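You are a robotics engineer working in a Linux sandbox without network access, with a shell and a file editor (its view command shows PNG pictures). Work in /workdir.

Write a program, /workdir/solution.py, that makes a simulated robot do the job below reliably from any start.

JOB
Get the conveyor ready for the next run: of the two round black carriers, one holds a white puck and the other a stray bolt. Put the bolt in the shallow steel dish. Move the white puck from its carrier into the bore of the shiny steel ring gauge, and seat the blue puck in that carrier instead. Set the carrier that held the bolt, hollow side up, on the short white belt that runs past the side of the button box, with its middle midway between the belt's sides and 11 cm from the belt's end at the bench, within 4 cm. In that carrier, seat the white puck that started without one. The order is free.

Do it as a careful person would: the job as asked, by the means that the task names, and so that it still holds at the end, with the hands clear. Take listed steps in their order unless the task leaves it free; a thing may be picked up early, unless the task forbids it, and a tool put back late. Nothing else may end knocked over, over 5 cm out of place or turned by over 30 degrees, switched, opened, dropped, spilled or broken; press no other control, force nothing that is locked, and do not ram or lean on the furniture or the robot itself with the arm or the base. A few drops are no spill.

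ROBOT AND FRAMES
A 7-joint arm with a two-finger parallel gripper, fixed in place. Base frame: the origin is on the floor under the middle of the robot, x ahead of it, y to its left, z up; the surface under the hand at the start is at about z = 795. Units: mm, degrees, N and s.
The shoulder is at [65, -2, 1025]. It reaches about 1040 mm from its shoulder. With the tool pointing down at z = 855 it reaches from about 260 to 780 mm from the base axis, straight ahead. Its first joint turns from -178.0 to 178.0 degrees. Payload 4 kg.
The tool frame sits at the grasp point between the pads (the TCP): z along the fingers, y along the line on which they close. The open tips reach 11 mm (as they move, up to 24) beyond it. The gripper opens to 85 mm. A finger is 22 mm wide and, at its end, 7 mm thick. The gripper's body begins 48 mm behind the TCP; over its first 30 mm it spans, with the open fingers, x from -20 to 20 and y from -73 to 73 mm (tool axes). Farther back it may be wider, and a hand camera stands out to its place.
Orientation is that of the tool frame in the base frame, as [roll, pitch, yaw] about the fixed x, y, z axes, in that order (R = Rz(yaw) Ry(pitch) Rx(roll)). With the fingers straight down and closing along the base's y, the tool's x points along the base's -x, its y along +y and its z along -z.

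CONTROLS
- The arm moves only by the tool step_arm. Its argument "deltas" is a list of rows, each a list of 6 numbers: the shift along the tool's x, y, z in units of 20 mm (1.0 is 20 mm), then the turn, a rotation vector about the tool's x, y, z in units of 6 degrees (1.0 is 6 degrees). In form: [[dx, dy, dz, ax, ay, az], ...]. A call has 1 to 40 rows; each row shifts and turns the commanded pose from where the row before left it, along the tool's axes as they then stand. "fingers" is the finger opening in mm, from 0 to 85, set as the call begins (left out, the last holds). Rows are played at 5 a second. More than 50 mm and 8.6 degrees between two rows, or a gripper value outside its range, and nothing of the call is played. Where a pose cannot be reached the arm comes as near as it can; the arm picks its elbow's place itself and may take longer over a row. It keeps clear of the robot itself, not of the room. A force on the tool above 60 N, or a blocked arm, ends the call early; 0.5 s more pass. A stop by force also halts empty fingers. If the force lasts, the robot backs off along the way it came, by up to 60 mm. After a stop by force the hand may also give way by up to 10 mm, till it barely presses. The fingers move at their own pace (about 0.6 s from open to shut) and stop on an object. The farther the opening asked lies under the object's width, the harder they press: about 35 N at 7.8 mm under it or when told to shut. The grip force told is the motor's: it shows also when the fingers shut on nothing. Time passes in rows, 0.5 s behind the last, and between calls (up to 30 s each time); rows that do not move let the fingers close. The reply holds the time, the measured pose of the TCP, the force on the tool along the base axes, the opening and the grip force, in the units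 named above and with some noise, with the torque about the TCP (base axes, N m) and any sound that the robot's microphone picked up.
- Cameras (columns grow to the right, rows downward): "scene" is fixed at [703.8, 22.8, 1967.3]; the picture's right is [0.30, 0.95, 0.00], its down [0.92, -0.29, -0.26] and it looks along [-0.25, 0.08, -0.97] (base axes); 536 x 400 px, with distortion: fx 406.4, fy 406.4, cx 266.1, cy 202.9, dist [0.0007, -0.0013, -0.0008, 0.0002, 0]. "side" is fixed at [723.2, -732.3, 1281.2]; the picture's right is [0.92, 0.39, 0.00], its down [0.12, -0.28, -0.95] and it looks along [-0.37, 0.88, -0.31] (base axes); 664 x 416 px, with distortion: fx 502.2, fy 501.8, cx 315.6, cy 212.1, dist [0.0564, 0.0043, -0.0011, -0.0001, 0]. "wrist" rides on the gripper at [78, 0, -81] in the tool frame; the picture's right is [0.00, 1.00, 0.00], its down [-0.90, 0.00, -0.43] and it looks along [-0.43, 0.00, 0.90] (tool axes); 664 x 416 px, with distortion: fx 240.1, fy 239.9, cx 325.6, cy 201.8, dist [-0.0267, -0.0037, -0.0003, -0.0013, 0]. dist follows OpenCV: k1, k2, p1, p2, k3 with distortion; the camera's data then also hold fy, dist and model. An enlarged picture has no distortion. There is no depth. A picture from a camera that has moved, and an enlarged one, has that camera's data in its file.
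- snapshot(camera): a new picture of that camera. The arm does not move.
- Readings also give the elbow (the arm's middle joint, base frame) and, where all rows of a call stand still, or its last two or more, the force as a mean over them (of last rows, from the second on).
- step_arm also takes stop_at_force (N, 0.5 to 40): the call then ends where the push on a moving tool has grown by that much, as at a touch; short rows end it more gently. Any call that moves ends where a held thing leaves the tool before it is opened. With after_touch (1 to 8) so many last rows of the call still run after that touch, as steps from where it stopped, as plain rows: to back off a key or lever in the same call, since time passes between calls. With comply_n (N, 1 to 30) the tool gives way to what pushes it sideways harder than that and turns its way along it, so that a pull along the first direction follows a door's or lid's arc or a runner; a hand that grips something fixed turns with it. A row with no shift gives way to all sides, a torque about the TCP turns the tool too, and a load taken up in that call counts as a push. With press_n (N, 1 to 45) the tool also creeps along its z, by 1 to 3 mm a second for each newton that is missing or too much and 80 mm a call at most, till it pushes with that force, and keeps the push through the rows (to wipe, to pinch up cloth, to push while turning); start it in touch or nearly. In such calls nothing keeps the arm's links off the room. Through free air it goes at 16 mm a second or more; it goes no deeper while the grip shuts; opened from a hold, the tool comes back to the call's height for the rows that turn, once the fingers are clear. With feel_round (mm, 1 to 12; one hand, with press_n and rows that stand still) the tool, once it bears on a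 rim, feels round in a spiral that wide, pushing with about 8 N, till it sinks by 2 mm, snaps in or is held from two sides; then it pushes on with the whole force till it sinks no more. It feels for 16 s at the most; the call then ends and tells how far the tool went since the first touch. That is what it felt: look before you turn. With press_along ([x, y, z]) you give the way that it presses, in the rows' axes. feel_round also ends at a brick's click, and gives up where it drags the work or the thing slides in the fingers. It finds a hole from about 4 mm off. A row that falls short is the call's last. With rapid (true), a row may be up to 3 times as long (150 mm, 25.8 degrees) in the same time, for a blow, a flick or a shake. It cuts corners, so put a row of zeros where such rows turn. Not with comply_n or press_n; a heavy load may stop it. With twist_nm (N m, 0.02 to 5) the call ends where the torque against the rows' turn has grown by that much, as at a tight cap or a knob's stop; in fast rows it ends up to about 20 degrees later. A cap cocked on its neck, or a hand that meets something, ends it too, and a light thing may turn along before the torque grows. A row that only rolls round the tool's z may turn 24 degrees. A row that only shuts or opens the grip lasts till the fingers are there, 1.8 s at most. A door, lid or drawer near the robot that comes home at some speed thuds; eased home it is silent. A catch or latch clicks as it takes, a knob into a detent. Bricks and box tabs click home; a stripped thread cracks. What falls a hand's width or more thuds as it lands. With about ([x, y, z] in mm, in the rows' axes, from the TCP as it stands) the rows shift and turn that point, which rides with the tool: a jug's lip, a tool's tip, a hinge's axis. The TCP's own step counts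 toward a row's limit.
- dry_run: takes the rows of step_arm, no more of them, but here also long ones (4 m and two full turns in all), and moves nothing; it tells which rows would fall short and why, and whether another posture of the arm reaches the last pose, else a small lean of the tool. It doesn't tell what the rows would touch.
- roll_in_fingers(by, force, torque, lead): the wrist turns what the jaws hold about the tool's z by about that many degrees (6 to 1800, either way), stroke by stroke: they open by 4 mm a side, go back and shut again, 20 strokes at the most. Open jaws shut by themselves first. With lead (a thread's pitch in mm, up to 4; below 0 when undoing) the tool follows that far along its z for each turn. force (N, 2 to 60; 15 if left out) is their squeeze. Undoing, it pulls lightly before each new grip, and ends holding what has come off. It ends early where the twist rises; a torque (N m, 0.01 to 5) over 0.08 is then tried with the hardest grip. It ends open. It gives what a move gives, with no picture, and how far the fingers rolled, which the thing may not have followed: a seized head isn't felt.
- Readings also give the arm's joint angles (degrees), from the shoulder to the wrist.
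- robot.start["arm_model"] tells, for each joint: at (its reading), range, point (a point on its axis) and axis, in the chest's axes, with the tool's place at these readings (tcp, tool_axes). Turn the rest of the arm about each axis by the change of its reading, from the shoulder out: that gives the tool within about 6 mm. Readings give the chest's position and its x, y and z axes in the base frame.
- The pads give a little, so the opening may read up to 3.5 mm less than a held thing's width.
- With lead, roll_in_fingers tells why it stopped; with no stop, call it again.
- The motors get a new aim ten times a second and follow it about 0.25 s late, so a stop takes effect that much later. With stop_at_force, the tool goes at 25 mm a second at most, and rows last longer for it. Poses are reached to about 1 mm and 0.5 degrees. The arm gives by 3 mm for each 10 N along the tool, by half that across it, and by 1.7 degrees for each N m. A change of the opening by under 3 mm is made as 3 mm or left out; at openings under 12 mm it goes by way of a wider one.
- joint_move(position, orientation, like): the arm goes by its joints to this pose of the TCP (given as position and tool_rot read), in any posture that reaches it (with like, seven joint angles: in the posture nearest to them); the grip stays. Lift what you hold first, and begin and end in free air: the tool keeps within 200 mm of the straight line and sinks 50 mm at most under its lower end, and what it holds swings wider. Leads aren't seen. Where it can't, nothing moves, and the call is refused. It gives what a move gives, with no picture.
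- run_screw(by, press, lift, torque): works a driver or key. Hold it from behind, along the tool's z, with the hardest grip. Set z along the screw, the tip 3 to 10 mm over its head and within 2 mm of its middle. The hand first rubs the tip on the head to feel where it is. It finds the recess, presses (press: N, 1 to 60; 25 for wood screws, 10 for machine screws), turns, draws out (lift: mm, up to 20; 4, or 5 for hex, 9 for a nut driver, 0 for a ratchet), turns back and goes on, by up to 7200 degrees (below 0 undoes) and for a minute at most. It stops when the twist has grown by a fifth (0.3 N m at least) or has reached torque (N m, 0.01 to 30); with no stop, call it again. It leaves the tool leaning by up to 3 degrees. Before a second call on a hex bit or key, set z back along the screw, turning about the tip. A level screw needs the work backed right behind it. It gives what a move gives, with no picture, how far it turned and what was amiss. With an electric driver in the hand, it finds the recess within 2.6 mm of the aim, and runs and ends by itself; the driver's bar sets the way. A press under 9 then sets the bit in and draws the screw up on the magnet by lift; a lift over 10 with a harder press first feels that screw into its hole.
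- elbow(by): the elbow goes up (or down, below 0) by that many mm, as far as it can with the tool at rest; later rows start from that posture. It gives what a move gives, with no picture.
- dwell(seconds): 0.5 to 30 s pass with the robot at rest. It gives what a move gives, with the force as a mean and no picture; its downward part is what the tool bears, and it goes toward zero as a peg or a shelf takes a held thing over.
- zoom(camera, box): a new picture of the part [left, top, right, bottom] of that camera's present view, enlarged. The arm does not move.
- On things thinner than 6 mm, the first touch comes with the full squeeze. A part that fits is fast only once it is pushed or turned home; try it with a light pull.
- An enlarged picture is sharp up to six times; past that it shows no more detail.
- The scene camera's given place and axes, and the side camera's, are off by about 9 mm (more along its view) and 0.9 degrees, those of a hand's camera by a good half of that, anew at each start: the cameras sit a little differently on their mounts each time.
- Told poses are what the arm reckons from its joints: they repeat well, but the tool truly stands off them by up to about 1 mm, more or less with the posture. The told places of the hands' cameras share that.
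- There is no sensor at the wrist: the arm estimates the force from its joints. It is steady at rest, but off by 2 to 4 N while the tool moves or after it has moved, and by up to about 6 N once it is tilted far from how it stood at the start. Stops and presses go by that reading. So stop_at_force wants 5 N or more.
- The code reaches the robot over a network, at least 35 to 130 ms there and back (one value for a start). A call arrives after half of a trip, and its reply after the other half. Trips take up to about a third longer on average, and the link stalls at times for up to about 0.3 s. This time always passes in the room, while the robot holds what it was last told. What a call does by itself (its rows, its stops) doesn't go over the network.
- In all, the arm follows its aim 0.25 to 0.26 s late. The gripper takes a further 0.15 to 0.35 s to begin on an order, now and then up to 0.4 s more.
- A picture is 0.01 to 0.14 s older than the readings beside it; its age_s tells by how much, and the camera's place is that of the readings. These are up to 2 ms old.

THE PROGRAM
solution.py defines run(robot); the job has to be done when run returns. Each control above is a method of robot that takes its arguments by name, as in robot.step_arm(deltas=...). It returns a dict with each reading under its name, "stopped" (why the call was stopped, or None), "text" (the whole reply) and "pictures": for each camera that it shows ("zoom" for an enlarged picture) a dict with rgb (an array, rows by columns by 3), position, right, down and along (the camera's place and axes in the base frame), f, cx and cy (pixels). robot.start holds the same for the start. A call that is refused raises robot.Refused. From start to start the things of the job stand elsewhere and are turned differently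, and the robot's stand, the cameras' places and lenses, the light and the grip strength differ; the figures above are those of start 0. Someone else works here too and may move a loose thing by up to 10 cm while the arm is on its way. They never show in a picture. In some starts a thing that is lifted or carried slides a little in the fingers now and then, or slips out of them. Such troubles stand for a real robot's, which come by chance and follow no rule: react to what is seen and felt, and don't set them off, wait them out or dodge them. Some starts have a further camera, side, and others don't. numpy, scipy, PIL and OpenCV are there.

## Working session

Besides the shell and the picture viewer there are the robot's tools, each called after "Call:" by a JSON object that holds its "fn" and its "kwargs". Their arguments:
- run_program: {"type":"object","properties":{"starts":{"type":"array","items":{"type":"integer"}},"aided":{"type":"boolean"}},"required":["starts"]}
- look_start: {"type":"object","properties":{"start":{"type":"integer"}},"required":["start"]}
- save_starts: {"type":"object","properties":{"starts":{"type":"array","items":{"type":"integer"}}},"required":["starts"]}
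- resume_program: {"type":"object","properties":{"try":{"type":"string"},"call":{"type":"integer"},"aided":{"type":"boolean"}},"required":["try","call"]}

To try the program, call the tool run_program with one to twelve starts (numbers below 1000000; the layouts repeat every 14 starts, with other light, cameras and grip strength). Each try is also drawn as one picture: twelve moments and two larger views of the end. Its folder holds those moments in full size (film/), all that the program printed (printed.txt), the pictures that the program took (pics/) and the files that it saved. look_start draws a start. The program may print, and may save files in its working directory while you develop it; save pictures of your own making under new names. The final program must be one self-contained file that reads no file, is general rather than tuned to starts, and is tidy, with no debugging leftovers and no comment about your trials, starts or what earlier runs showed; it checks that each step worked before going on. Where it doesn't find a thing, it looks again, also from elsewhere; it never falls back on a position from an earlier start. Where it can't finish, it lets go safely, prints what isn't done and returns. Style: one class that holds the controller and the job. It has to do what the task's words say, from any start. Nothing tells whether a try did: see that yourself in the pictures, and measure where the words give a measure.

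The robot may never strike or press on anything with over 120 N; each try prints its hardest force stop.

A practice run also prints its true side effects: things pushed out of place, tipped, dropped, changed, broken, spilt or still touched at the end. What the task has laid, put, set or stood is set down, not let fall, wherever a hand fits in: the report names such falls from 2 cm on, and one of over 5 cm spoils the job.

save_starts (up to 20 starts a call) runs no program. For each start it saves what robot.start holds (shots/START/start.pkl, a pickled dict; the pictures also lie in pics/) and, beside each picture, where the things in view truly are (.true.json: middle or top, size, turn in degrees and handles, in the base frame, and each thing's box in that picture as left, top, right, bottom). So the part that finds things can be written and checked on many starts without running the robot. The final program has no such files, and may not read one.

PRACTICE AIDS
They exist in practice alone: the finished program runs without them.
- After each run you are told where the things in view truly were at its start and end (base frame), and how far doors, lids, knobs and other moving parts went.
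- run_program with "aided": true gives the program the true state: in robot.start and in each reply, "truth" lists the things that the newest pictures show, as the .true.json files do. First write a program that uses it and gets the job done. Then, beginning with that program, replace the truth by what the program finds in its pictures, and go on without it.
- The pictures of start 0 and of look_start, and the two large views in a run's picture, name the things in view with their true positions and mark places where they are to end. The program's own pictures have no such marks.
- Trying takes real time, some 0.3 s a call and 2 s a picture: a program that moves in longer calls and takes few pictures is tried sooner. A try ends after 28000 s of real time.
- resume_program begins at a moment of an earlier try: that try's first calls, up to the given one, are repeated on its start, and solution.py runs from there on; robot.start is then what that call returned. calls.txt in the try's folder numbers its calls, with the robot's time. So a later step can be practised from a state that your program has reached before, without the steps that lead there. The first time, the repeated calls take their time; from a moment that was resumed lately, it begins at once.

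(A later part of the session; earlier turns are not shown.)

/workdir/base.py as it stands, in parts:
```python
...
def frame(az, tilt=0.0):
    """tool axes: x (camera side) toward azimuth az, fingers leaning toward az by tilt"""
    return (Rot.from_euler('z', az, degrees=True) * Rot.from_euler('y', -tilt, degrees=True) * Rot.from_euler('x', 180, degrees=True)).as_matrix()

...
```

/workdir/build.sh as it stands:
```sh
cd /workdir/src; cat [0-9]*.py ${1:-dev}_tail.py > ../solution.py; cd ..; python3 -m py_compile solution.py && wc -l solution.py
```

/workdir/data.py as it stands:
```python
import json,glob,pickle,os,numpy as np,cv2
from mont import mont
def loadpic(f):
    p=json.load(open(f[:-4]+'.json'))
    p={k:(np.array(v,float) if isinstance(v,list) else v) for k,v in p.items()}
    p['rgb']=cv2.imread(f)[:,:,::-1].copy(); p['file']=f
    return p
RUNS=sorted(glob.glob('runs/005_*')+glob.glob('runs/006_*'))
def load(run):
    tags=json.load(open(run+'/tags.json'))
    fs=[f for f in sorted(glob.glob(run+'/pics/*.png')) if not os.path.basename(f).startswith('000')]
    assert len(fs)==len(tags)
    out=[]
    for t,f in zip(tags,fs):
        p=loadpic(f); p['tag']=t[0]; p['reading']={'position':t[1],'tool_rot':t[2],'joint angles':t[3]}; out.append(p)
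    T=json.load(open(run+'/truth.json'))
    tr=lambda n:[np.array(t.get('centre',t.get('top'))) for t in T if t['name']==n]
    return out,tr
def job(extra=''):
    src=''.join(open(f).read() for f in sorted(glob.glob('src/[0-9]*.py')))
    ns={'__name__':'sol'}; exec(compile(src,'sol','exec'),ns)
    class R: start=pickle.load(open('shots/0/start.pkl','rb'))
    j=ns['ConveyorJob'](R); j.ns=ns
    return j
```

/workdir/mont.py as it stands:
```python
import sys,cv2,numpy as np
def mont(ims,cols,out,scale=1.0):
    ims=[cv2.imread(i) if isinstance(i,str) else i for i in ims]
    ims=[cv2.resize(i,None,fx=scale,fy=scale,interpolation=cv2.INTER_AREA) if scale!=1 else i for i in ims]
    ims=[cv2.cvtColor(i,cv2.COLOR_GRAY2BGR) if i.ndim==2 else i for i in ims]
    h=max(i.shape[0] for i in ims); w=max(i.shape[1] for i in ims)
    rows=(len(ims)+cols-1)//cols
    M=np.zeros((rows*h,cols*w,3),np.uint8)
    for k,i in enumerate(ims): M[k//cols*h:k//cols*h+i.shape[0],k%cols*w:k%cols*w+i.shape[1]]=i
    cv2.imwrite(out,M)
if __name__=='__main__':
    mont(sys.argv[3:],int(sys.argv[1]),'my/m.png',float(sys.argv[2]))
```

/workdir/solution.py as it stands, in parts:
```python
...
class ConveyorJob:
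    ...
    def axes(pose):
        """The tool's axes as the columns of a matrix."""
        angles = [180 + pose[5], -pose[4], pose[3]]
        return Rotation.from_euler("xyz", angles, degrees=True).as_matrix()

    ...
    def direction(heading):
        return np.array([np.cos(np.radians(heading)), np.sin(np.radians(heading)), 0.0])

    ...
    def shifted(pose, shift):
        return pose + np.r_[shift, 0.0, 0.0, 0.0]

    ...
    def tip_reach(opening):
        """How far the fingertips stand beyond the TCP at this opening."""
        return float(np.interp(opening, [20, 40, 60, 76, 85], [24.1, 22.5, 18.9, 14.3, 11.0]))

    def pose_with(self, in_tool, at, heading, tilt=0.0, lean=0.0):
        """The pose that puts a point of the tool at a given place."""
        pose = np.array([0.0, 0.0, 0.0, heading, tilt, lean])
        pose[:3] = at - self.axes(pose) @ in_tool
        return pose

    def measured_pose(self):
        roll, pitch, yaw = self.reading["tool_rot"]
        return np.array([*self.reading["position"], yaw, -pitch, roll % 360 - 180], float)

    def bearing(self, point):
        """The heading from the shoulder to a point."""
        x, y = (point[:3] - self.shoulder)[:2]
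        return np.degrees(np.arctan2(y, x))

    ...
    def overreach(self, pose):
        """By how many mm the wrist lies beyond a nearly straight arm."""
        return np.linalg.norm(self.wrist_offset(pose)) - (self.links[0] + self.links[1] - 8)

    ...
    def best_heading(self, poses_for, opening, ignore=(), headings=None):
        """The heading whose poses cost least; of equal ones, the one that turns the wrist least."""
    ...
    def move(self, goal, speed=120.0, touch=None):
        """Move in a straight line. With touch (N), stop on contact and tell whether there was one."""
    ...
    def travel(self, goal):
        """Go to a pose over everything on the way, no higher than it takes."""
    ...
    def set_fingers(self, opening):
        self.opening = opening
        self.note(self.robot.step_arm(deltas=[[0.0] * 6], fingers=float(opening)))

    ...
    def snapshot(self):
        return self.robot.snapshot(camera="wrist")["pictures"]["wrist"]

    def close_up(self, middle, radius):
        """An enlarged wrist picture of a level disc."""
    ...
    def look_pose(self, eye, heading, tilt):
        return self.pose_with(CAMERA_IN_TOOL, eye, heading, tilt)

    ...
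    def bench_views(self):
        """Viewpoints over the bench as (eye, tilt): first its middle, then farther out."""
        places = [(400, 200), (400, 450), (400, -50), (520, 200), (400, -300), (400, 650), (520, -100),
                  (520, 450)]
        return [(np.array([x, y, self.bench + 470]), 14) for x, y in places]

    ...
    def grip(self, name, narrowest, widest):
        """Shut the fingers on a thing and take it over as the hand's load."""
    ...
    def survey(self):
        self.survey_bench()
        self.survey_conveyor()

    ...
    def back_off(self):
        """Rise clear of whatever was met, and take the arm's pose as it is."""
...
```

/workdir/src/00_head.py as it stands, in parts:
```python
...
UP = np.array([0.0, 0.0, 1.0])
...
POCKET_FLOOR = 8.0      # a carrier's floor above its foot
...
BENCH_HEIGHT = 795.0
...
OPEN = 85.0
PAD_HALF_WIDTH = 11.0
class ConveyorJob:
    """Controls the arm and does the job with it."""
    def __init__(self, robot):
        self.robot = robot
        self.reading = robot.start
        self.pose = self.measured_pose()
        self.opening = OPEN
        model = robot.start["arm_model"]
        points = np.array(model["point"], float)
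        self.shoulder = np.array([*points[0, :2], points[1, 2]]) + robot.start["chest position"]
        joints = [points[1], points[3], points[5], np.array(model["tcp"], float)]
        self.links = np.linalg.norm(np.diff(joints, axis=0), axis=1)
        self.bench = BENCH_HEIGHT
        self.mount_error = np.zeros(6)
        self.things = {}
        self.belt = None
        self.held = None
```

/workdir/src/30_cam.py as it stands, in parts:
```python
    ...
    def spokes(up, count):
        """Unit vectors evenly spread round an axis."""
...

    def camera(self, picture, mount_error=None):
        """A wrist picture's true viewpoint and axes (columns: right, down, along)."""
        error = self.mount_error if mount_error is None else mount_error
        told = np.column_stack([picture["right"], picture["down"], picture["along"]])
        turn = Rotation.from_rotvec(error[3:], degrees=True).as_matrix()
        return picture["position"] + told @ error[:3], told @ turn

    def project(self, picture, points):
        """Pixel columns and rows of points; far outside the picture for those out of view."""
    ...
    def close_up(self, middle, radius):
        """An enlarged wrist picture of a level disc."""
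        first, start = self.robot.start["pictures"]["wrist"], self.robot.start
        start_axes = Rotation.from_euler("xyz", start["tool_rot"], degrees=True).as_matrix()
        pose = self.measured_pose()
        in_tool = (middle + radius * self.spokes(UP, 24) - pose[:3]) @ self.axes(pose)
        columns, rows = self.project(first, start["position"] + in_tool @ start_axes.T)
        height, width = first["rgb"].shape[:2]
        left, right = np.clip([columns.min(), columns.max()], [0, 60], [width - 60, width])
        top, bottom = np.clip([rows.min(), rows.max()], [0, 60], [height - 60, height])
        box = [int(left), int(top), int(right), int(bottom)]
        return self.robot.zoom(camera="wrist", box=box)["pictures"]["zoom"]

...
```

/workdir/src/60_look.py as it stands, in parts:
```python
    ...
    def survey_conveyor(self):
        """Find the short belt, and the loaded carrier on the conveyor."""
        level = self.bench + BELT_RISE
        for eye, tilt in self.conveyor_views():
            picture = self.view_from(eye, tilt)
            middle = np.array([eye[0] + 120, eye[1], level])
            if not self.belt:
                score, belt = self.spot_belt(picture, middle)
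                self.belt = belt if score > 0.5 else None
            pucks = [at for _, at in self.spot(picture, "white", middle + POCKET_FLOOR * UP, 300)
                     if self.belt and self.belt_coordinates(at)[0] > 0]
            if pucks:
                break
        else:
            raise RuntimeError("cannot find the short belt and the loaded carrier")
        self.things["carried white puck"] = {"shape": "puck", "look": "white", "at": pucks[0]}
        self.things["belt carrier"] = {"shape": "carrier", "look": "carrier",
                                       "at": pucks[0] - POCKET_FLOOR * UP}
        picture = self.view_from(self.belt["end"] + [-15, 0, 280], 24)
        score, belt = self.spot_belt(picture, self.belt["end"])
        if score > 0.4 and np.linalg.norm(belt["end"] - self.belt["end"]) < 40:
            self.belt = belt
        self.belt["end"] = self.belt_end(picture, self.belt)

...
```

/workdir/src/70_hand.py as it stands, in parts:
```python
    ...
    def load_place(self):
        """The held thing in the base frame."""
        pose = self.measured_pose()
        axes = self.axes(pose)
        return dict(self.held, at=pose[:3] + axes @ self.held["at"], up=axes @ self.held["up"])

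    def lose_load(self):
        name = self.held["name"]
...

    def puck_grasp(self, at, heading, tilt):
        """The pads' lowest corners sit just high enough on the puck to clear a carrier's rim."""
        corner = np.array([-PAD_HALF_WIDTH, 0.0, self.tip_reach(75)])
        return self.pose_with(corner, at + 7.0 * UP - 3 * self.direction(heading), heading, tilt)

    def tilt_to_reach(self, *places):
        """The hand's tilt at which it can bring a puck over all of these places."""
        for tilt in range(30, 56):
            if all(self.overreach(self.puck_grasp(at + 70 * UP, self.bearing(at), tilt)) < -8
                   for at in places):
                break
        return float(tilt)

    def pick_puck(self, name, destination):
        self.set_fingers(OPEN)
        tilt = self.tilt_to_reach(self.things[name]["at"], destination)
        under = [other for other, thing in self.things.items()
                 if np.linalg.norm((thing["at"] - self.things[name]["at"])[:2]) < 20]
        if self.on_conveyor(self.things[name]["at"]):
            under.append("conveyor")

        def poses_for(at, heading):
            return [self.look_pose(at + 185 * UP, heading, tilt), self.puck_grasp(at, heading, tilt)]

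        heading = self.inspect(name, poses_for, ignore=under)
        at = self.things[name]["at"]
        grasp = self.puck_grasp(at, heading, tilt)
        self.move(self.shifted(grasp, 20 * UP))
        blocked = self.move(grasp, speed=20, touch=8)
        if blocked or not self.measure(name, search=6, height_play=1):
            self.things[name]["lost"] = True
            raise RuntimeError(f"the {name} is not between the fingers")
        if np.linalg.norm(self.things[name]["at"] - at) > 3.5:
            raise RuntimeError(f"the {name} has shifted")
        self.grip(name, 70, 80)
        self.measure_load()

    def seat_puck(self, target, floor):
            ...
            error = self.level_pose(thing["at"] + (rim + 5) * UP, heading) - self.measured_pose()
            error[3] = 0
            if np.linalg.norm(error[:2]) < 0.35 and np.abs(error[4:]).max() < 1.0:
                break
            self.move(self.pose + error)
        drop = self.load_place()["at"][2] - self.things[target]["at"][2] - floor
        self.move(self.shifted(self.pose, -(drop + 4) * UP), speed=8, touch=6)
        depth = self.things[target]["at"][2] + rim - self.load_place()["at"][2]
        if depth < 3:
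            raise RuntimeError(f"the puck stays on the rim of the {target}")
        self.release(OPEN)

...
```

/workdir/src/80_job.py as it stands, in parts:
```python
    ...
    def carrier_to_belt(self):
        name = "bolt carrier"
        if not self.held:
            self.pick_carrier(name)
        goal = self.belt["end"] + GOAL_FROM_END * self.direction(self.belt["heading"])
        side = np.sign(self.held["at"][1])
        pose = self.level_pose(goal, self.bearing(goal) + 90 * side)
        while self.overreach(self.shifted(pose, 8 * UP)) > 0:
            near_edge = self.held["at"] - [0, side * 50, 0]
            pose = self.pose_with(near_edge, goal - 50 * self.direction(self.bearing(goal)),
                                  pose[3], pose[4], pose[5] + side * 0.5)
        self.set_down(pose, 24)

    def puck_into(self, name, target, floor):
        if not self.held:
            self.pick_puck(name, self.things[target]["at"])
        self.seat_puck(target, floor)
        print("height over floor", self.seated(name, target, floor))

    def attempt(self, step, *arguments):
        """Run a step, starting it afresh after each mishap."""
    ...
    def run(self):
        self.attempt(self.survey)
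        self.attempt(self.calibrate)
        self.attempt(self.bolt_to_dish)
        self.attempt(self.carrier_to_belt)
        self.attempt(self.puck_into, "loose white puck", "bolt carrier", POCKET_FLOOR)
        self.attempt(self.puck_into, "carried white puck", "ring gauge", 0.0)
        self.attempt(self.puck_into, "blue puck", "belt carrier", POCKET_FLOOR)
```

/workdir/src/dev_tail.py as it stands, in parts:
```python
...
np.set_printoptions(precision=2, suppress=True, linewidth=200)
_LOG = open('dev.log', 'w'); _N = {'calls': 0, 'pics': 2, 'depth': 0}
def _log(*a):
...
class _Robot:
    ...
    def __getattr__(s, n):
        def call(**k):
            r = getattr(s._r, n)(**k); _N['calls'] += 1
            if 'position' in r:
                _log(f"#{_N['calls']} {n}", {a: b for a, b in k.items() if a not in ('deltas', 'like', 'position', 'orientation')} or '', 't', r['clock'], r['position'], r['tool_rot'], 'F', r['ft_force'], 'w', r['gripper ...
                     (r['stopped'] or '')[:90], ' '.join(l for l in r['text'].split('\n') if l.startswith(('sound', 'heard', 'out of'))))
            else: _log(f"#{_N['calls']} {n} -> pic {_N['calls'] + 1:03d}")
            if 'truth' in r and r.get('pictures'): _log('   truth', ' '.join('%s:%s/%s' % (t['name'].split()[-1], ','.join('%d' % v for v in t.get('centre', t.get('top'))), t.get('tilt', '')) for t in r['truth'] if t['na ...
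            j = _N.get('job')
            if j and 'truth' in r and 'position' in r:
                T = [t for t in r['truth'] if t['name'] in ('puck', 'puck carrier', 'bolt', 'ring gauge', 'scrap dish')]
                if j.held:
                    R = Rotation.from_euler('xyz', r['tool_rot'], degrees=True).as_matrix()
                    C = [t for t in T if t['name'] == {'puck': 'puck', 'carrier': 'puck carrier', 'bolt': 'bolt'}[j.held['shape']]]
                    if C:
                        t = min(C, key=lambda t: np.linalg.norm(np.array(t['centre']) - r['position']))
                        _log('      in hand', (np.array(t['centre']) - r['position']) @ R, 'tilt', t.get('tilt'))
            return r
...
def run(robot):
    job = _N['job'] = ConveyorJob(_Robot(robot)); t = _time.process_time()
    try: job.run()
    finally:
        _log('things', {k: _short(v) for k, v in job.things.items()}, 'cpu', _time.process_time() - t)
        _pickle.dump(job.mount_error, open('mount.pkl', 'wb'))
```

```bash
cd /workdir; python3 - <<'E'
p='src/dev_tail.py'; s=open(p).read()
s=s.replace("""            r = getattr(s._r, n)(**k); _N['calls'] += 1
""","""            j = _N.get('job')
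            if j: _STATES[_N['calls']] = _pickle.dumps({a: b for a, b in vars(j).items() if a != 'robot' and a != 'reading'})
            r = getattr(s._r, n)(**k); _N['calls'] += 1
""")
s=s.replace("_LOG = open(","_STATES = {}; _LOG = open(")
s=s.replace("""        _pickle.dump(job.mount_error, open('mount.pkl', 'wb'))""","""        _pickle.dump(_STATES, open('states.pkl', 'wb'))""")
open(p,'w').write(s)

p='src/00_head.py'; s=open(p).read()
s=s.replace("""        self.bench = BENCH_HEIGHT
""","""        self.wrist_camera = self.camera_in_tool(robot.start["pictures"]["wrist"])
        self.bench = BENCH_HEIGHT
""")
open(p,'w').write(s)

p='src/30_cam.py'; s=open(p).read()
old=s[s.index('        first, start = self.robot.start["pictures"]'):s.index('        left, right = np.clip')]
new='''        pose = self.measured_pose()
        rim = middle + radius * self.spokes(UP, 24)
        columns, rows = self.project(self.wrist_camera, (rim - pose[:3]) @ self.axes(pose))
        height, width = self.wrist_camera["size"]
'''
s=s.replace(old,new)
s=s.replace('''    def camera(self, picture, mount_error=None):''','''    def camera_in_tool(self, picture):
        """The data of a wrist picture just taken, with place and axes in the tool frame."""
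        pose = self.measured_pose()
        camera = {key: picture[key] for key in ("f", "fy", "cx", "cy", "dist") if key in picture}
        camera.update({key: picture[key] @ self.axes(pose) for key in ("right", "down", "along")})
        return dict(camera, position=(picture["position"] - pose[:3]) @ self.axes(pose),
                    size=picture["rgb"].shape[:2])

    def camera(self, picture, mount_error=None):''')
open(p,'w').write(s)
E
cat > resume.py <<'E'
"""usage: resume.py RUN CALL snippet.py  -> solution.py that restores the job's state after CALL and runs the snippet (def test(job, robot))"""
import sys,glob,pickle,base64
run,call,snip=sys.argv[1],int(sys.argv[2]),sys.argv[3]
st=pickle.load(open(f'runs/{run}/states.pkl','rb'))[call]
src=''.join(open(f).read() for f in sorted(glob.glob('src/[0-9]*.py')))+open('src/dev_tail.py').read()
src+=f'''
import base64
_ST={base64.b64encode(st)!r}
{open(snip).read()}
def run(robot):
    job=_N['job']=ConveyorJob.__new__(ConveyorJob); vars(job).update(_pickle.loads(base64.b64decode(_ST)))
    job.robot=_Robot(robot); job.reading=robot.start; _N['calls']={call}
    if 'position' not in robot.start: job.reading=job.robot.dwell(seconds=0.5)
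    try: test(job,job.robot)
    finally: _pickle.dump(_STATES, open('states.pkl', 'wb'))
'''
open('solution.py','w').write(src)
E
python3 - <<'E'
p='/workdir/src/60_look.py'; s=open(p).read()
s=s.replace('''                                       "at": pucks[0] - POCKET_FLOOR * UP}
        picture''','''                                       "at": pucks[0] - POCKET_FLOOR * UP}

    def measure_belt(self):
        picture''')
open(p,'w').write(s)
p='/workdir/src/80_job.py'; s=open(p).read()
s=s.replace('''        self.attempt(self.calibrate)
''','''        self.attempt(self.calibrate)
        self.attempt(self.measure_belt)
''')
s=s.replace('''        while self.overreach(self.shifted(pose, 8 * UP)) > 0:''','''        while self.overreach(self.shifted(pose, 8 * UP)) > 0 and abs(pose[5]) < 12:''')
s=s.replace("pose[5] + side * 0.5)","pose[5] - side * 0.5)")
s=s.replace("self.pick_puck(name, self.things[target][\"at\"])","self.pick_puck(name, target)")
open(p,'w').write(s)

p='/workdir/src/70_hand.py'; s=open(p).read()
old=s[s.index('    def puck_grasp'):s.index('    def tilt_to_reach')]
new='''    def puck_grasp(self, at, heading, tilt, bare=1.5):
        """The pose whose pads leave only this many mm of a puck's side bare beneath them."""
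        corner = np.array([-PAD_HALF_WIDTH, 0.0, self.tip_reach(75)])
        return self.pose_with(corner, at + bare * UP - 1.5 * self.direction(heading), heading, tilt)

'''
s=s.replace(old,new)
s=s.replace('''    def pick_puck(self, name, destination):
        self.set_fingers(OPEN)
        tilt = self.tilt_to_reach(self.things[name]["at"], destination)
''','''    def pick_puck(self, name, target):
        self.set_fingers(OPEN)
        tilt = self.tilt_to_reach(self.things[name]["at"], self.things[target]["at"])
        bare = 6.0 if target == "ring gauge" else 1.5
''')
s=s.replace("self.puck_grasp(at, heading, tilt)]","self.puck_grasp(at, heading, tilt, bare)]")
s=s.replace("grasp = self.puck_grasp(at, heading, tilt)","grasp = self.puck_grasp(at, heading, tilt, bare)")
s=s.replace('''        if depth < 3:''','''        if depth < 3 and target == "ring gauge":''')
open(p,'w').write(s)
E
sh build.sh
```

```text
1080 solution.py
```

Call:
{"fn": "run_program", "kwargs": {"starts": [0,1,3], "aided": true}}

```text
start 0: the program ran to its end; ended at 224 s after 153 calls; force stops 0; side effects: none; picture: runs/010_start0/film.png
truly, at the start (base frame, mm): bolt middle [383.0, 40.0, 812.0], turned -90.0 degrees; scrap dish top [475.0, 522.0, 799.0], turned -97.0 degrees; puck middle [746.0, 314.0, 963.0], turned -90.0 degrees; ring gauge bore top [217.0, 109.0, 795.0], turned -91.0 degrees; puck middle [295.0, -134.0, 804.0], turned 88.0 degrees; carrier top [746.0, 314.0, 953.0], turned -90.0 degrees; puck carrier middle [383.0, 40.0, 801.0], turned -90.0 degrees; cross belt start top [750.0, 110.0, 945.0], turned -90.0 degrees; puck middle [406.0, 207.0, 804.0], turned 146.0 degrees; carrier top [383.0, 40.0, 803.0], turned -90.0 degrees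; ring gauge middle [217.0, 109.0, 802.0], turned -91.0 degrees
truly, at the end (base frame, mm): bolt middle [475.0, 519.0, 808.0], turned -131.0 degrees; scrap dish top [475.0, 522.0, 799.0], turned -97.0 degrees; puck middle [217.0, 109.0, 804.0], turned 30.0 degrees; ring gauge bore top [217.0, 109.0, 795.0], turned -91.0 degrees; puck middle [746.0, 313.0, 963.0], turned 58.0 degrees; carrier top [746.0, 314.0, 953.0], turned -90.0 degrees; puck carrier middle [744.0, 115.0, 951.0], turned 1.0 degrees; cross belt start top [750.0, 110.0, 945.0], turned -90.0 degrees; puck middle [743.0, 115.0, 962.0], turned 75.0 degrees; carrier top [744.0, 115.0, 953.0], turned 1.0 degrees; puck carrier middle [746.0, 314.0, 952.0], turned -90.0 degrees; plain steel dish middle [475.0, 522.0, 811.0], turned -97.0 degrees
truly, parts that move: start button slides from 0 (shut) to 4 (open) mm: -0 at the start, -0 to -0 on the way, -0 at the end; stop button slides from 0 (shut) to 4 (open) mm: -0 at the start, -0 to -0 on the way, -0 at the end; direction switch turns from -30 (shut) to 30 (open) degrees: -30 at the start, -30 to -30 on the way, -30 at the end; reset button slides from 0 (shut) to 4 (open) mm: -0 at the start, -0 to -0 on the way, -0 at the end; jog button slides from 0 (shut) to 4 (open) mm: -0 at the start, -0 to -0 on the way, -0 at the end; camera hold switch turns from -30 (shut) to 30 (open) degrees: -30 at the start, -30 to -30 on the way, -30 at the end; read button slides from 0 (shut) to 4 (open) mm: -0 at the start, -0 to -0 on the way, -0 at the end
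height over floor 0.48935530741948696
height over floor 0.5034104116034541
height over floor 0.5113942967911953

start 1: the program crashed; ended at 159 s after 83 calls; force stops 0; side effects: none; picture: runs/010_start1/film.png
truly, at the start (base frame, mm): bolt middle [385.0, 90.0, 812.0], turned -90.0 degrees; scrap dish top [492.0, 530.0, 799.0], turned 92.0 degrees; puck middle [746.0, 364.0, 963.0], turned -90.0 degrees; ring gauge bore top [315.0, 290.0, 795.0], turned 140.0 degrees; puck middle [278.0, -57.0, 804.0], turned 14.0 degrees; carrier top [746.0, 364.0, 953.0], turned -90.0 degrees; puck carrier middle [385.0, 90.0, 801.0], turned -90.0 degrees; cross belt start top [750.0, 160.0, 945.0], turned -90.0 degrees; puck middle [467.0, 369.0, 804.0], turned 111.0 degrees; carrier top [385.0, 90.0, 803.0], turned -90.0 degrees; ring gauge middle [315.0, 290.0, 802.0], turned 140.0 degrees
truly, at the end (base frame, mm): bolt middle [400.0, 50.0, 814.0], turned -92.0 degrees; scrap dish top [492.0, 530.0, 799.0], turned 92.0 degrees; puck middle [746.0, 364.0, 963.0], turned -90.0 degrees; ring gauge bore top [315.0, 290.0, 794.0], turned 140.0 degrees; puck middle [278.0, -57.0, 804.0], turned 14.0 degrees; carrier top [746.0, 364.0, 953.0], turned -90.0 degrees; puck carrier middle [385.0, 90.0, 801.0], turned -90.0 degrees; cross belt start top [750.0, 160.0, 945.0], turned -90.0 degrees; puck middle [467.0, 369.0, 804.0], turned 111.0 degrees; carrier top [385.0, 90.0, 803.0], turned -90.0 degrees; ring gauge middle [315.0, 290.0, 802.0], turned 140.0 degrees; plain steel dish middle [492.0, 530.0, 811.0], turned 92.0 degrees
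truly, parts that move: start button slides from 0 (shut) to 4 (open) mm: -0 at the start, -0 to -0 on the way, -0 at the end; stop button slides from 0 (shut) to 4 (open) mm: -0 at the start, -0 to -0 on the way, -0 at the end; direction switch turns from -30 (shut) to 30 (open) degrees: -30 at the start, -30 to -30 on the way, -30 at the end; reset button slides from 0 (shut) to 4 (open) mm: -0 at the start, -0 to -0 on the way, -0 at the end; jog button slides from 0 (shut) to 4 (open) mm: -0 at the start, -0 to -0 on the way, -0 at the end
bolt_to_dish: the bolt slipped out of the fingers
bolt_to_dish: the bolt is not where it was
bolt_to_dish: the fingers did not close on the bolt
bolt_to_dish: the fingers did not close on the bolt
bolt_to_dish: the fingers did not close on the bolt
Traceback (most recent call last):
  File "solution.py", line 1077, in run
    try: job.run()
         ~~~~~~~^^
  File "solution.py", line 1012, in run
    self.attempt(self.bolt_to_dish)
    ~~~~~~~~~~~~^^^^^^^^^^^^^^^^^^^
  File "solution.py", line 997, in attempt
    raise RuntimeError(step.__name__)
RuntimeError: bolt_to_dish

start 3: the program ran to its end; ended at 230 s after 158 calls; force stops 0; side effects: none; picture: runs/010_start3/film.png
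truly, at the start (base frame, mm): bolt middle [463.0, 90.0, 812.0], turned -90.0 degrees; scrap dish top [421.0, 515.0, 799.0], turned -35.0 degrees; puck middle [796.0, 364.0, 963.0], turned -90.0 degrees; ring gauge bore top [312.0, 222.0, 795.0], turned -172.0 degrees; puck middle [356.0, 102.0, 804.0], turned -90.0 degrees; carrier top [796.0, 364.0, 953.0], turned -90.0 degrees; puck carrier middle [463.0, 90.0, 801.0], turned -90.0 degrees; cross belt start top [800.0, 160.0, 945.0], turned -90.0 degrees; puck middle [532.0, 263.0, 804.0], turned 75.0 degrees; carrier top [463.0, 90.0, 803.0], turned -90.0 degrees; ring gauge middle [312.0, 222.0, 802.0], turned -172.0 degrees; plain steel dish middle [421.0, 515.0, 811.0], turned -35.0 degrees
truly, at the end (base frame, mm): bolt middle [424.0, 520.0, 808.0], turned -121.0 degrees; scrap dish top [421.0, 515.0, 799.0], turned -35.0 degrees; puck middle [312.0, 222.0, 805.0], turned -10.0 degrees; ring gauge bore top [312.0, 222.0, 795.0], turned -172.0 degrees; puck middle [797.0, 364.0, 963.0], turned -150.0 degrees; carrier top [796.0, 364.0, 953.0], turned -90.0 degrees; puck carrier middle [793.0, 166.0, 951.0], turned 5.0 degrees; cross belt start top [800.0, 160.0, 945.0], turned -90.0 degrees; puck middle [793.0, 167.0, 962.0], turned 39.0 degrees; carrier top [793.0, 166.0, 953.0], turned 5.0 degrees; puck carrier middle [796.0, 364.0, 952.0], turned -90.0 degrees; ring light lead middle [1099.0, 226.0, 1293.0]
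truly, parts that move: start button slides from 0 (shut) to 4 (open) mm: -0 at the start, -0 to -0 on the way, -0 at the end; stop button slides from 0 (shut) to 4 (open) mm: -0 at the start, -0 to -0 on the way, -0 at the end; direction switch turns from -30 (shut) to 30 (open) degrees: -30 at the start, -30 to -30 on the way, -30 at the end; reset button slides from 0 (shut) to 4 (open) mm: -0 at the start, -0 to -0 on the way, -0 at the end; jog button slides from 0 (shut) to 4 (open) mm: -0 at the start, -0 to -0 on the way, -0 at the end; camera hold switch turns from -30 (shut) to 30 (open) degrees: -30 at the start, -30 to -30 on the way, -30 at the end
puck_into: the loose white puck is not between the fingers
height over floor 1.3636097199755568
height over floor 0.9174955216918761
height over floor 0.5758636417454
```

```bash
cd /workdir; sed -n '/> grip (bolt,/,$p' runs/010_start1/dev.log | grep -v "^ *!! \|zoom\|snapshot\|back_off" | sed 's/dish:.*carrier:385/carrier:385/; s/puck:467.*//' | cut -c1-170 | head -52; ls runs/010_start1/pics/*.png | tail -12 | xargs -n1 basename | paste -sd' '; echo; sed -n '/> pick_puck (loose/,/back_off/p' runs/010_start3/dev.log | cut -c1-220 | head -14
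```

```text
    > grip (bolt, 5, 21) call 34
      #35 step_arm {'fingers': 0.0} t 78.2 [387.1, 90.4, 827.6] [-180.0, 0.0, 92.9] F [-1.2, -0.1, 2.6] w 9.8 40.8  
      #36 step_arm  t 79.4 [386.9, 90.4, 858.3] [-180.0, 0.0, 92.9] F [-0.8, -0.6, -1.0] w 9.8 40.5  
            in hand [-0.4   0.08 16.3 ] tilt 0
      held {shape=bolt at=[-0.02 -0.15 24.38] up=[ 0.  0. -1.]}
  > inspect (dish, ., 12) call 36
    #37 step_arm  t 80.5 [386.7, 90.2, 885.2] [179.9, -0.1, 92.9] F [-0.5, -0.5, 0.8] w 0.0 33.1 stopped in row 2: the held thing left the tool; the commanded pose is now
          in hand [-40.95  11.12  71.15] tilt 50
  #38 step_arm  t 81.7 [386.2, 90.0, 920.4] [179.9, -0.1, 92.9] F [-1.6, 0.6, 0.4] w 0.0 32.9  
> bolt_to_dish () call 38
  > pick_bolt () call 38
    #39 step_arm {'fingers': 85.0} t 83.3 [386.2, 90.0, 920.5] [-180.0, 0.0, 92.9] F [-1.6, 0.6, 0.3] w 84.6 0.1  
    > search (bolt) call 39
      #40 joint_move  t 87.5 [344.0, 74.7, 1052.0] [-179.8, -19.8, 20.1] F [0.3, 0.1, 1.1] w 84.6 0.1  
         truth bolt:400,50,814/48 carrier:385,90,801/0 
      spot_bolt ([386.59  90.21 795.  ], 160) -> (0.56, [334.59 232.21 795.  ], 18)
      spot_bolt ([386.59  90.21 945.  ], 160) -> (0.64, [373.59 200.21 945.  ], 96)
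      sighting (bolt, 160) -> [334.59 232.21 795.  ]
    #42 joint_move  t 93.0 [345.6, 201.5, 904.1] [-179.9, 0.1, 110.2] F [-0.4, -0.2, 2.0] w 84.6 0.0  
       truth bolt:400,50,814/48 carrier:385,90,801/0 
    spot_bolt ([334.59 232.21 795.  ], 25) -> (0.32, [309.59 254.21 795.  ], 162)
  #44 step_arm  t 94.4 [345.7, 201.4, 939.5] [180.0, 0.0, 110.1] F [-0.7, -0.6, 0.4] w 84.6 0.1  
> bolt_to_dish () call 44
  > pick_bolt () call 44
    #45 step_arm {'fingers': 85.0} t 95.2 [345.7, 201.4, 939.1] [-179.9, 0.0, 110.1] F [-0.6, -0.7, 0.5] w 84.6 0.0  
    > search (bolt) call 45
      #46 joint_move  t 99.8 [299.5, 203.0, 1052.2] [179.7, -19.9, 40.3] F [0.3, -0.2, -0.1] w 84.6 0.0  
         truth bolt:400,50,814/48 carrier:385,90,801/0 
      spot_bolt ([334.59 232.21 795.  ], 160) -> (0.61, [283.59 292.21 795.  ], 87)
      spot_bolt ([334.59 232.21 945.  ], 160) -> (0.66, [350.59 263.21 945.  ], 93)
      sighting (bolt, 160) -> [283.59 292.21 795.  ]
    #48 joint_move  t 103.1 [262.1, 267.1, 904.0] [-179.9, 0.1, 49.9] F [-0.9, -1.4, -0.5] w 84.6 0.1  
       truth bolt:400,50,814/48 carrier:385,90,801/0 
    spot_bolt ([283.59 292.21 795.  ], 25) -> (0.67, [283.59 284.21 795.  ], 96)
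    #50 joint_move  t 106.7 [286.7, 251.3, 904.0] [-179.9, 0.0, 96.0] F [-2.4, 0.2, 0.6] w 84.6 0.0  
       truth bolt:400,50,814/48 carrier:385,90,801/0 
    spot_bolt ([283.59 284.21 795.  ], 25) -> (0.61, [284.59 278.21 795.  ], 105)
    #52 step_arm {'fingers': 32.0} t 108.5 [286.6, 251.3, 904.1] [-179.9, 0.0, 95.9] F [-2.4, 0.3, 0.7] w 31.6 0.1  
    #53 step_arm  t 109.8 [284.0, 278.1, 842.5] [179.9, 0.2, 104.9] F [-0.6, -0.8, 2.8] w 31.6 0.0  
    #54 step_arm {'stop_at_force': 8} t 111.5 [284.6, 278.5, 832.3] [-180.0, 0.2, 104.9] F [-1.3, -0.4, 2.9] w 32.0 0.1 stopped in row 5: the force on the tool changed by
    #55 step_arm  t 112.3 [284.4, 278.9, 834.5] [179.9, 0.1, 104.9] F [-0.1, 0.0, 0.9] w 31.6 0.1  
    > grip (bolt, 5, 21) call 55
      #56 step_arm {'fingers': 0.0} t 113.5 [284.2, 278.5, 834.3] [179.9, 0.1, 104.9] F [-0.3, 0.1, 1.0] w 0.0 32.8  
  #57 step_arm  t 114.7 [284.4, 277.8, 869.0] [179.8, 0.1, 104.9] F [-1.1, -0.6, -0.3] w 0.0 33.1  
> bolt_to_dish () call 57
  > pick_bolt () call 57
    #58 step_arm {'fingers': 85.0} t 116.3 [284.5, 277.9, 869.0] [179.9, 0.1, 104.9] F [-1.0, -0.5, -0.3] w 84.6 0.0  
    > search (bolt) call 58
      #59 joint_move  t 119.8 [255.6, 243.5, 1052.7] [179.8, -20.1, 50.1] F [-1.5, 1.4, -0.9] w 84.6 0.0  
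         truth bolt:400,50,814/48 carrier:385,90,801/0 
      spot_bolt ([284.59 278.21 795.  ], 160) -> (0.53, [284.59 282.21 795.  ], 102)
      spot_bolt ([284.59 278.21 945.  ], 160) -> (0.60, [360.59 156.21 945.  ], 45)
036_zoom.png 051_wrist.png 054_zoom.png 059_wrist.png 061_zoom.png 064_zoom.png 075_wrist.png 077_zoom.png 080_zoom.png 091_wrist.png 093_zoom.png 095_zoom.png

  > pick_puck (loose white puck, bolt carrier) call 61
    #62 step_arm {'fingers': 85.0} t 121.1 [738.5, 151.5, 1007.8] [173.8, 0.0, 102.8] F [-0.2, 1.0, -1.8] w 85.2 0.1  
    > inspect (loose white puck, .) call 62
      #63 joint_move  t 125.4 [514.7, 236.9, 995.1] [180.0, -29.9, 69.9] F [2.9, -0.3, 0.5] w 85.2 0.2  
      #64 step_arm  t 127.2 [514.6, 236.1, 870.2] [-179.9, -29.9, 69.9] F [2.0, 0.4, 0.1] w 85.2 0.0  
      #65 zoom -> pic 066
         truth bolt:424,520,808/0 dish:421,515,799/ puck:796,364,963/0 puck:356,102,804/0 carrier:793,166,951/0 puck:533,245,805/0 gauge:312,222,802/0 carrier:796,364,952/0
      fit_outline ({shape=puck at=[524. 262. 795.] up=[0. 0. 1.]}, 10.00, 3.00, 0.01) -> {shape=puck at=[532.15 259.82 794.98] up=[-0.  0.  1.] support=1.00}
      = 70
    #66 step_arm  t 128.2 [532.4, 260.7, 834.4] [-179.9, -29.8, 70.0] F [1.9, -0.5, -0.9] w 85.2 0.0  
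    #67 step_arm {'stop_at_force': 8} t 129.8 [532.7, 260.4, 814.6] [180.0, -29.9, 69.9] F [1.6, -1.7, 1.4] w 85.2 0.0  
    #68 zoom -> pic 069
       truth bolt:424,520,808/0 dish:421,515,799/ puck:796,364,963/0 puck:356,102,804/0 carrier:793,166,951/0 puck:534,203,804/0 gauge:312,222,802/0 carrier:796,364,952/0
    fit_outline ({shape=puck at=[532.15 259.82 794.98] up=[0. 0. 1.] support=1.00}, 6, 1, 0.01) -> {shape=puck at=[532.15 259.82 794.98] up=[0. 0. 1.] support=0.00}
```

```bash
cd /workdir; python3 mont.py 2 1 runs/010_start1/pics/051_wrist.png runs/010_start1/pics/036_zoom.png; sed -n '/> pick_puck (loose/,/> grip/p' runs/010_start3/dev.log | sed -n 15,32p | cut -c1-200; grep -B1 -A1 "#6[0-8] " runs/010_start3/dev.log | grep truth | head
```

```text
    !! RuntimeError('the loose white puck is not between the fingers')
  !! RuntimeError('the loose white puck is not between the fingers')
> back_off () call 68
  #69 step_arm  t 131.0 [532.3, 260.1, 848.9] [180.0, -29.9, 70.0] F [1.2, 1.2, 1.1] w 85.2 0.0  
> puck_into (loose white puck, bolt carrier, 8.00) call 69
  > pick_puck (loose white puck, bolt carrier) call 69
    #70 step_arm {'fingers': 85.0} t 131.8 [532.5, 260.0, 848.9] [180.0, -29.9, 69.9] F [1.0, 1.0, 1.2] w 85.2 0.1  
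    > inspect (loose white puck, .) call 70
      > search (loose white puck) call 70
        #71 step_arm  t 132.7 [532.4, 260.1, 885.0] [179.9, -29.9, 70.0] F [0.1, 1.6, -0.5] w 85.2 0.0  
        #72 joint_move  t 137.9 [492.2, 237.4, 1052.7] [-179.8, -20.0, 30.1] F [0.9, 0.8, -1.4] w 85.2 0.1  
        #73 snapshot -> pic 074
           truth bolt:424,520,808/0 dish:421,515,799/ puck:796,364,963/0 puck:356,102,804/0 carrier:793,166,951/0 puck:534,203,804/0 gauge:312,222,802/0 carrier:796,364,952/0
        sighting (loose white puck, 160) -> [534.15 203.82 795.  ]
      #74 joint_move  t 143.7 [520.5, 181.0, 870.8] [180.0, -30.0, 59.9] F [1.9, 2.0, 0.3] w 85.2 0.1  
      #75 zoom -> pic 076
         truth bolt:424,520,808/0 dish:421,515,799/ puck:796,364,963/0 puck:356,102,804/0 carrier:793,166,951/0 puck:534,203,804/0 gauge:312,222,802/0 carrier:796,364,952/0
      fit_outline ({shape=puck at=[534.15 203.82 795.  ] up=[0. 0. 1.] support=1.00}, 10.00, 3.00, 0.01) -> {shape=puck at=[534.24 202.32 794.75] up=[-0.  0.  1.] support=1.00}
         truth bolt:424,520,808/0 dish:421,515,799/ puck:796,364,963/0 puck:356,102,804/0 carrier:793,166,951/0 puck:533,245,805/0 gauge:312,222,802/0 carrier:796,364,952/0
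       truth bolt:424,520,808/0 dish:421,515,799/ puck:796,364,963/0 puck:356,102,804/0 carrier:793,166,951/0 puck:534,203,804/0 gauge:312,222,802/0 carrier:796,364,952/0
```

View /workdir/my/m.png

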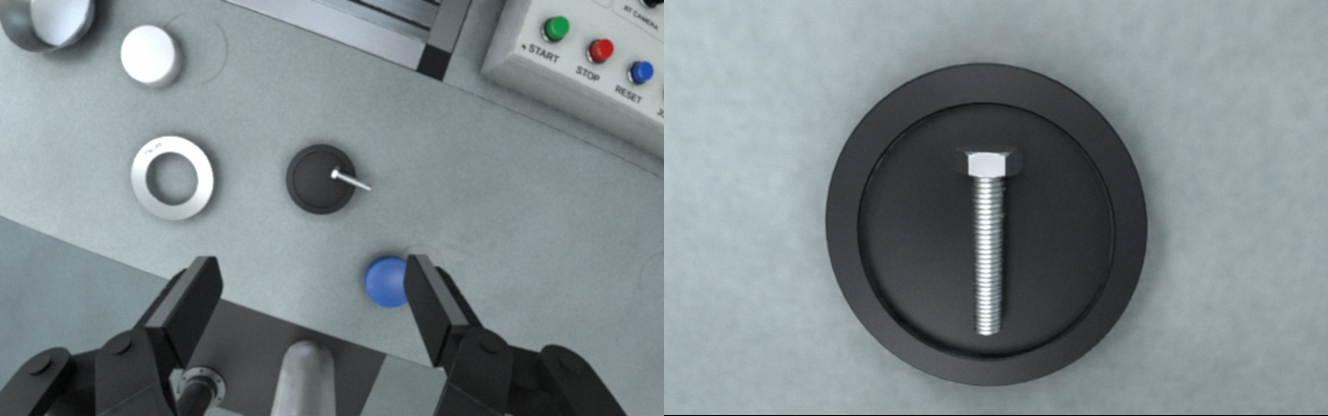

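```bash
cd /workdir; python3 - <<'E'
p='src/dev_tail.py'; s=open(p).read()
s=s.replace("""            else: _log(f"#{_N['calls']} {n} -> pic {_N['calls'] + 1:03d}")""","""            else:
                _PICS.append({'call': _N['calls'], 'truth': r.get('truth'), 'tag': _N.get('tag')}); _log(f"#{_N['calls']} {n} -> pic[{len(_PICS) - 1}]")""")
s=s.replace("_STATES = {};","_STATES = {}; _PICS = [];")
s=s.replace("""        _pickle.dump(_STATES, open('states.pkl', 'wb'))""","""        _pickle.dump(_STATES, open('states.pkl', 'wb')); _pickle.dump(_PICS, open('pics.pkl', 'wb'))""")
open(p,'w').write(s)
E
cat >> data.py <<'E'
def pics(run):
    """pictures of a dev run in order, with tag, truth and the job's state"""
    meta=pickle.load(open(run+'/pics.pkl','rb')); st=pickle.load(open(run+'/states.pkl','rb'))
    fs=[f for f in sorted(glob.glob(run+'/pics/*.png'),key=lambda f:int(os.path.basename(f).split('_')[0])) if not os.path.basename(f).startswith('000')]
    assert len(fs)==len(meta),(len(fs),len(meta))
    for m,f in zip(meta,fs): m['file']=f; m['state']=pickle.loads(st[m['call']-1])
    return meta
def true(m,name): return [t for t in m['truth'] if t['name']==name]
E
cat > pic.py <<'E'
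import sys; from data import *
P=pics('runs/'+sys.argv[1]); mont([P[int(i)]['file'] for i in sys.argv[4:]],int(sys.argv[2]),'my/m.png',float(sys.argv[3]))
E
cat > exp_bolt.py <<'E'
def _test(job, robot):
    rng = np.random.default_rng(int(robot.start['pictures']['wrist']['f'] * 1000))
    _N['tag'] = 'ref'; job.survey(); _N['tag'] = 'cal'; job.attempt(job.calibrate)
    def truth(name, r):
        return [t for t in r['truth'] if t['name'] == name]
    def views():
        T = None
        for v in job.bench_views()[:3]:
            job.travel(job.look_pose(v[0], 0.0, v[1])); _N['tag'] = 'wide'
            r = robot.snapshot(camera='wrist'); T = (truth('bolt', r) or [T])[0]
        return T
    T = truth('bolt', robot.snapshot(camera='wrist'))
    T = T[0] if T else views()
    print(T)
    kinds = ['bench', 'dish', 'bolt carrier', 'ring gauge', 'blue puck', 'dish', 'bench', 'ring gauge']
    for kind in kinds:
        try:
            at = np.array(T['centre'], float)
            job.things['bolt'] = {'shape': 'bolt', 'look': 'bolt', 'at': at - 7 * UP}
            lie = T['turn'] if 'turn' in T else T['yaw']
            poses = lambda h: [job.look_pose(at + 190 * UP + 45 * job.direction(h), h, 0), job.pose_with(24 * UP, at, h)]
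            h = job.best_heading(poses, 32, list(job.things), headings=(lie, lie - 180, lie + 180))
            job.set_fingers(OPEN); job.travel(poses(h)[0]); _N['tag'] = 'close'; job.close_up(at, 65)
            job.set_fingers(24); g = poses(h)[1]
            job.move(job.shifted(g, 30 * UP)); job.move(job.shifted(g, -16 * UP), speed=15, touch=7); job.move(job.shifted(job.pose, 1.5 * UP))
            job.grip('bolt', 5, 21)
            if kind == 'bench': to = np.array([rng.uniform(330, 520), rng.uniform(100, 420), 795.])
            else: to = job.things[kind]['at'] + job.direction(rng.uniform(0, 360)) * rng.uniform(0, 45 if kind == 'dish' else 70)
            to[2] = 795 + rng.uniform(65, 100)
            job.travel(np.r_[to, job.bearing(to) + rng.uniform(-60, 60), 0, 0])
            job.held = None; job.set_fingers(30); robot.dwell(seconds=2); job.set_fingers(OPEN)
        except (RuntimeError, robot.Refused) as e:
            print(kind, e); job.held = None; job.back_off(); job.set_fingers(OPEN)
        T = views()
        print(kind, T and (T['centre'], T.get('tilt')))
        if not T: break
ConveyorJob.run = lambda self: _test(self, self.robot)
E
sh build.sh; cat exp_bolt.py >> solution.py; python3 -c "
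import json;print([t for t in json.load(open('shots/0/pics/000_scene.true.json'))][:2] if isinstance(json.load(open('shots/0/pics/000_scene.true.json')),list) else 0)" | cut -c1-600
```

```text
1081 solution.py
0
```

```bash
cd /workdir; python3 -c "
import json;d=json.load(open('shots/0/pics/000_scene.true.json'));print(str(d)[:700])"; python3 -c "
import json;print([t for t in json.load(open('runs/006_start1/truth.json')) if t['name'] in('bolt','scrap dish')])"
```

```text
{'time_s': 0.0, 'things': [{'name': 'bolt', 'centre': [383.0, 40.0, 812.0], 'size': [58.0, 20.0, 17.0], 'yaw': -90.0, 'tilt': 0, 'foot_top_z': [803.0, 820.0], 'box': [228, 200, 248, 210]}, {'name': 'scrap dish', 'top': [475.0, 522.0, 799.0], 'size': [81.0, 81.0], 'yaw': -97.0}, {'name': 'puck', 'centre': [746.0, 314.0, 963.0], 'size': [76.0, 76.0, 19.0], 'yaw': -90.0, 'tilt': 0, 'foot_top_z': [953.0, 972.0], 'box': [369, 278, 402, 310]}, {'name': 'ring gauge bore', 'top': [217.0, 109.0, 795.0], 'size': [76.0, 76.0], 'yaw': -91.0}, {'name': 'puck', 'centre': [295.0, -134.0, 804.0], 'size': [76.0, 76.0, 19.0], 'yaw': 88.0, 'tilt': 0, 'foot_top_z': [795.0, 814.0], 'box': [160, 183, 186, 209]}, 
[{'name': 'bolt', 'centre': [385.0, 90.0, 812.0], 'size': [58.0, 20.0, 17.0], 'yaw': -90.0, 'tilt': 0, 'foot_top_z': [803.0, 820.0]}, {'name': 'scrap dish', 'top': [492.0, 530.0, 799.0], 'size': [81.0, 81.0], 'yaw': 92.0}]
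```

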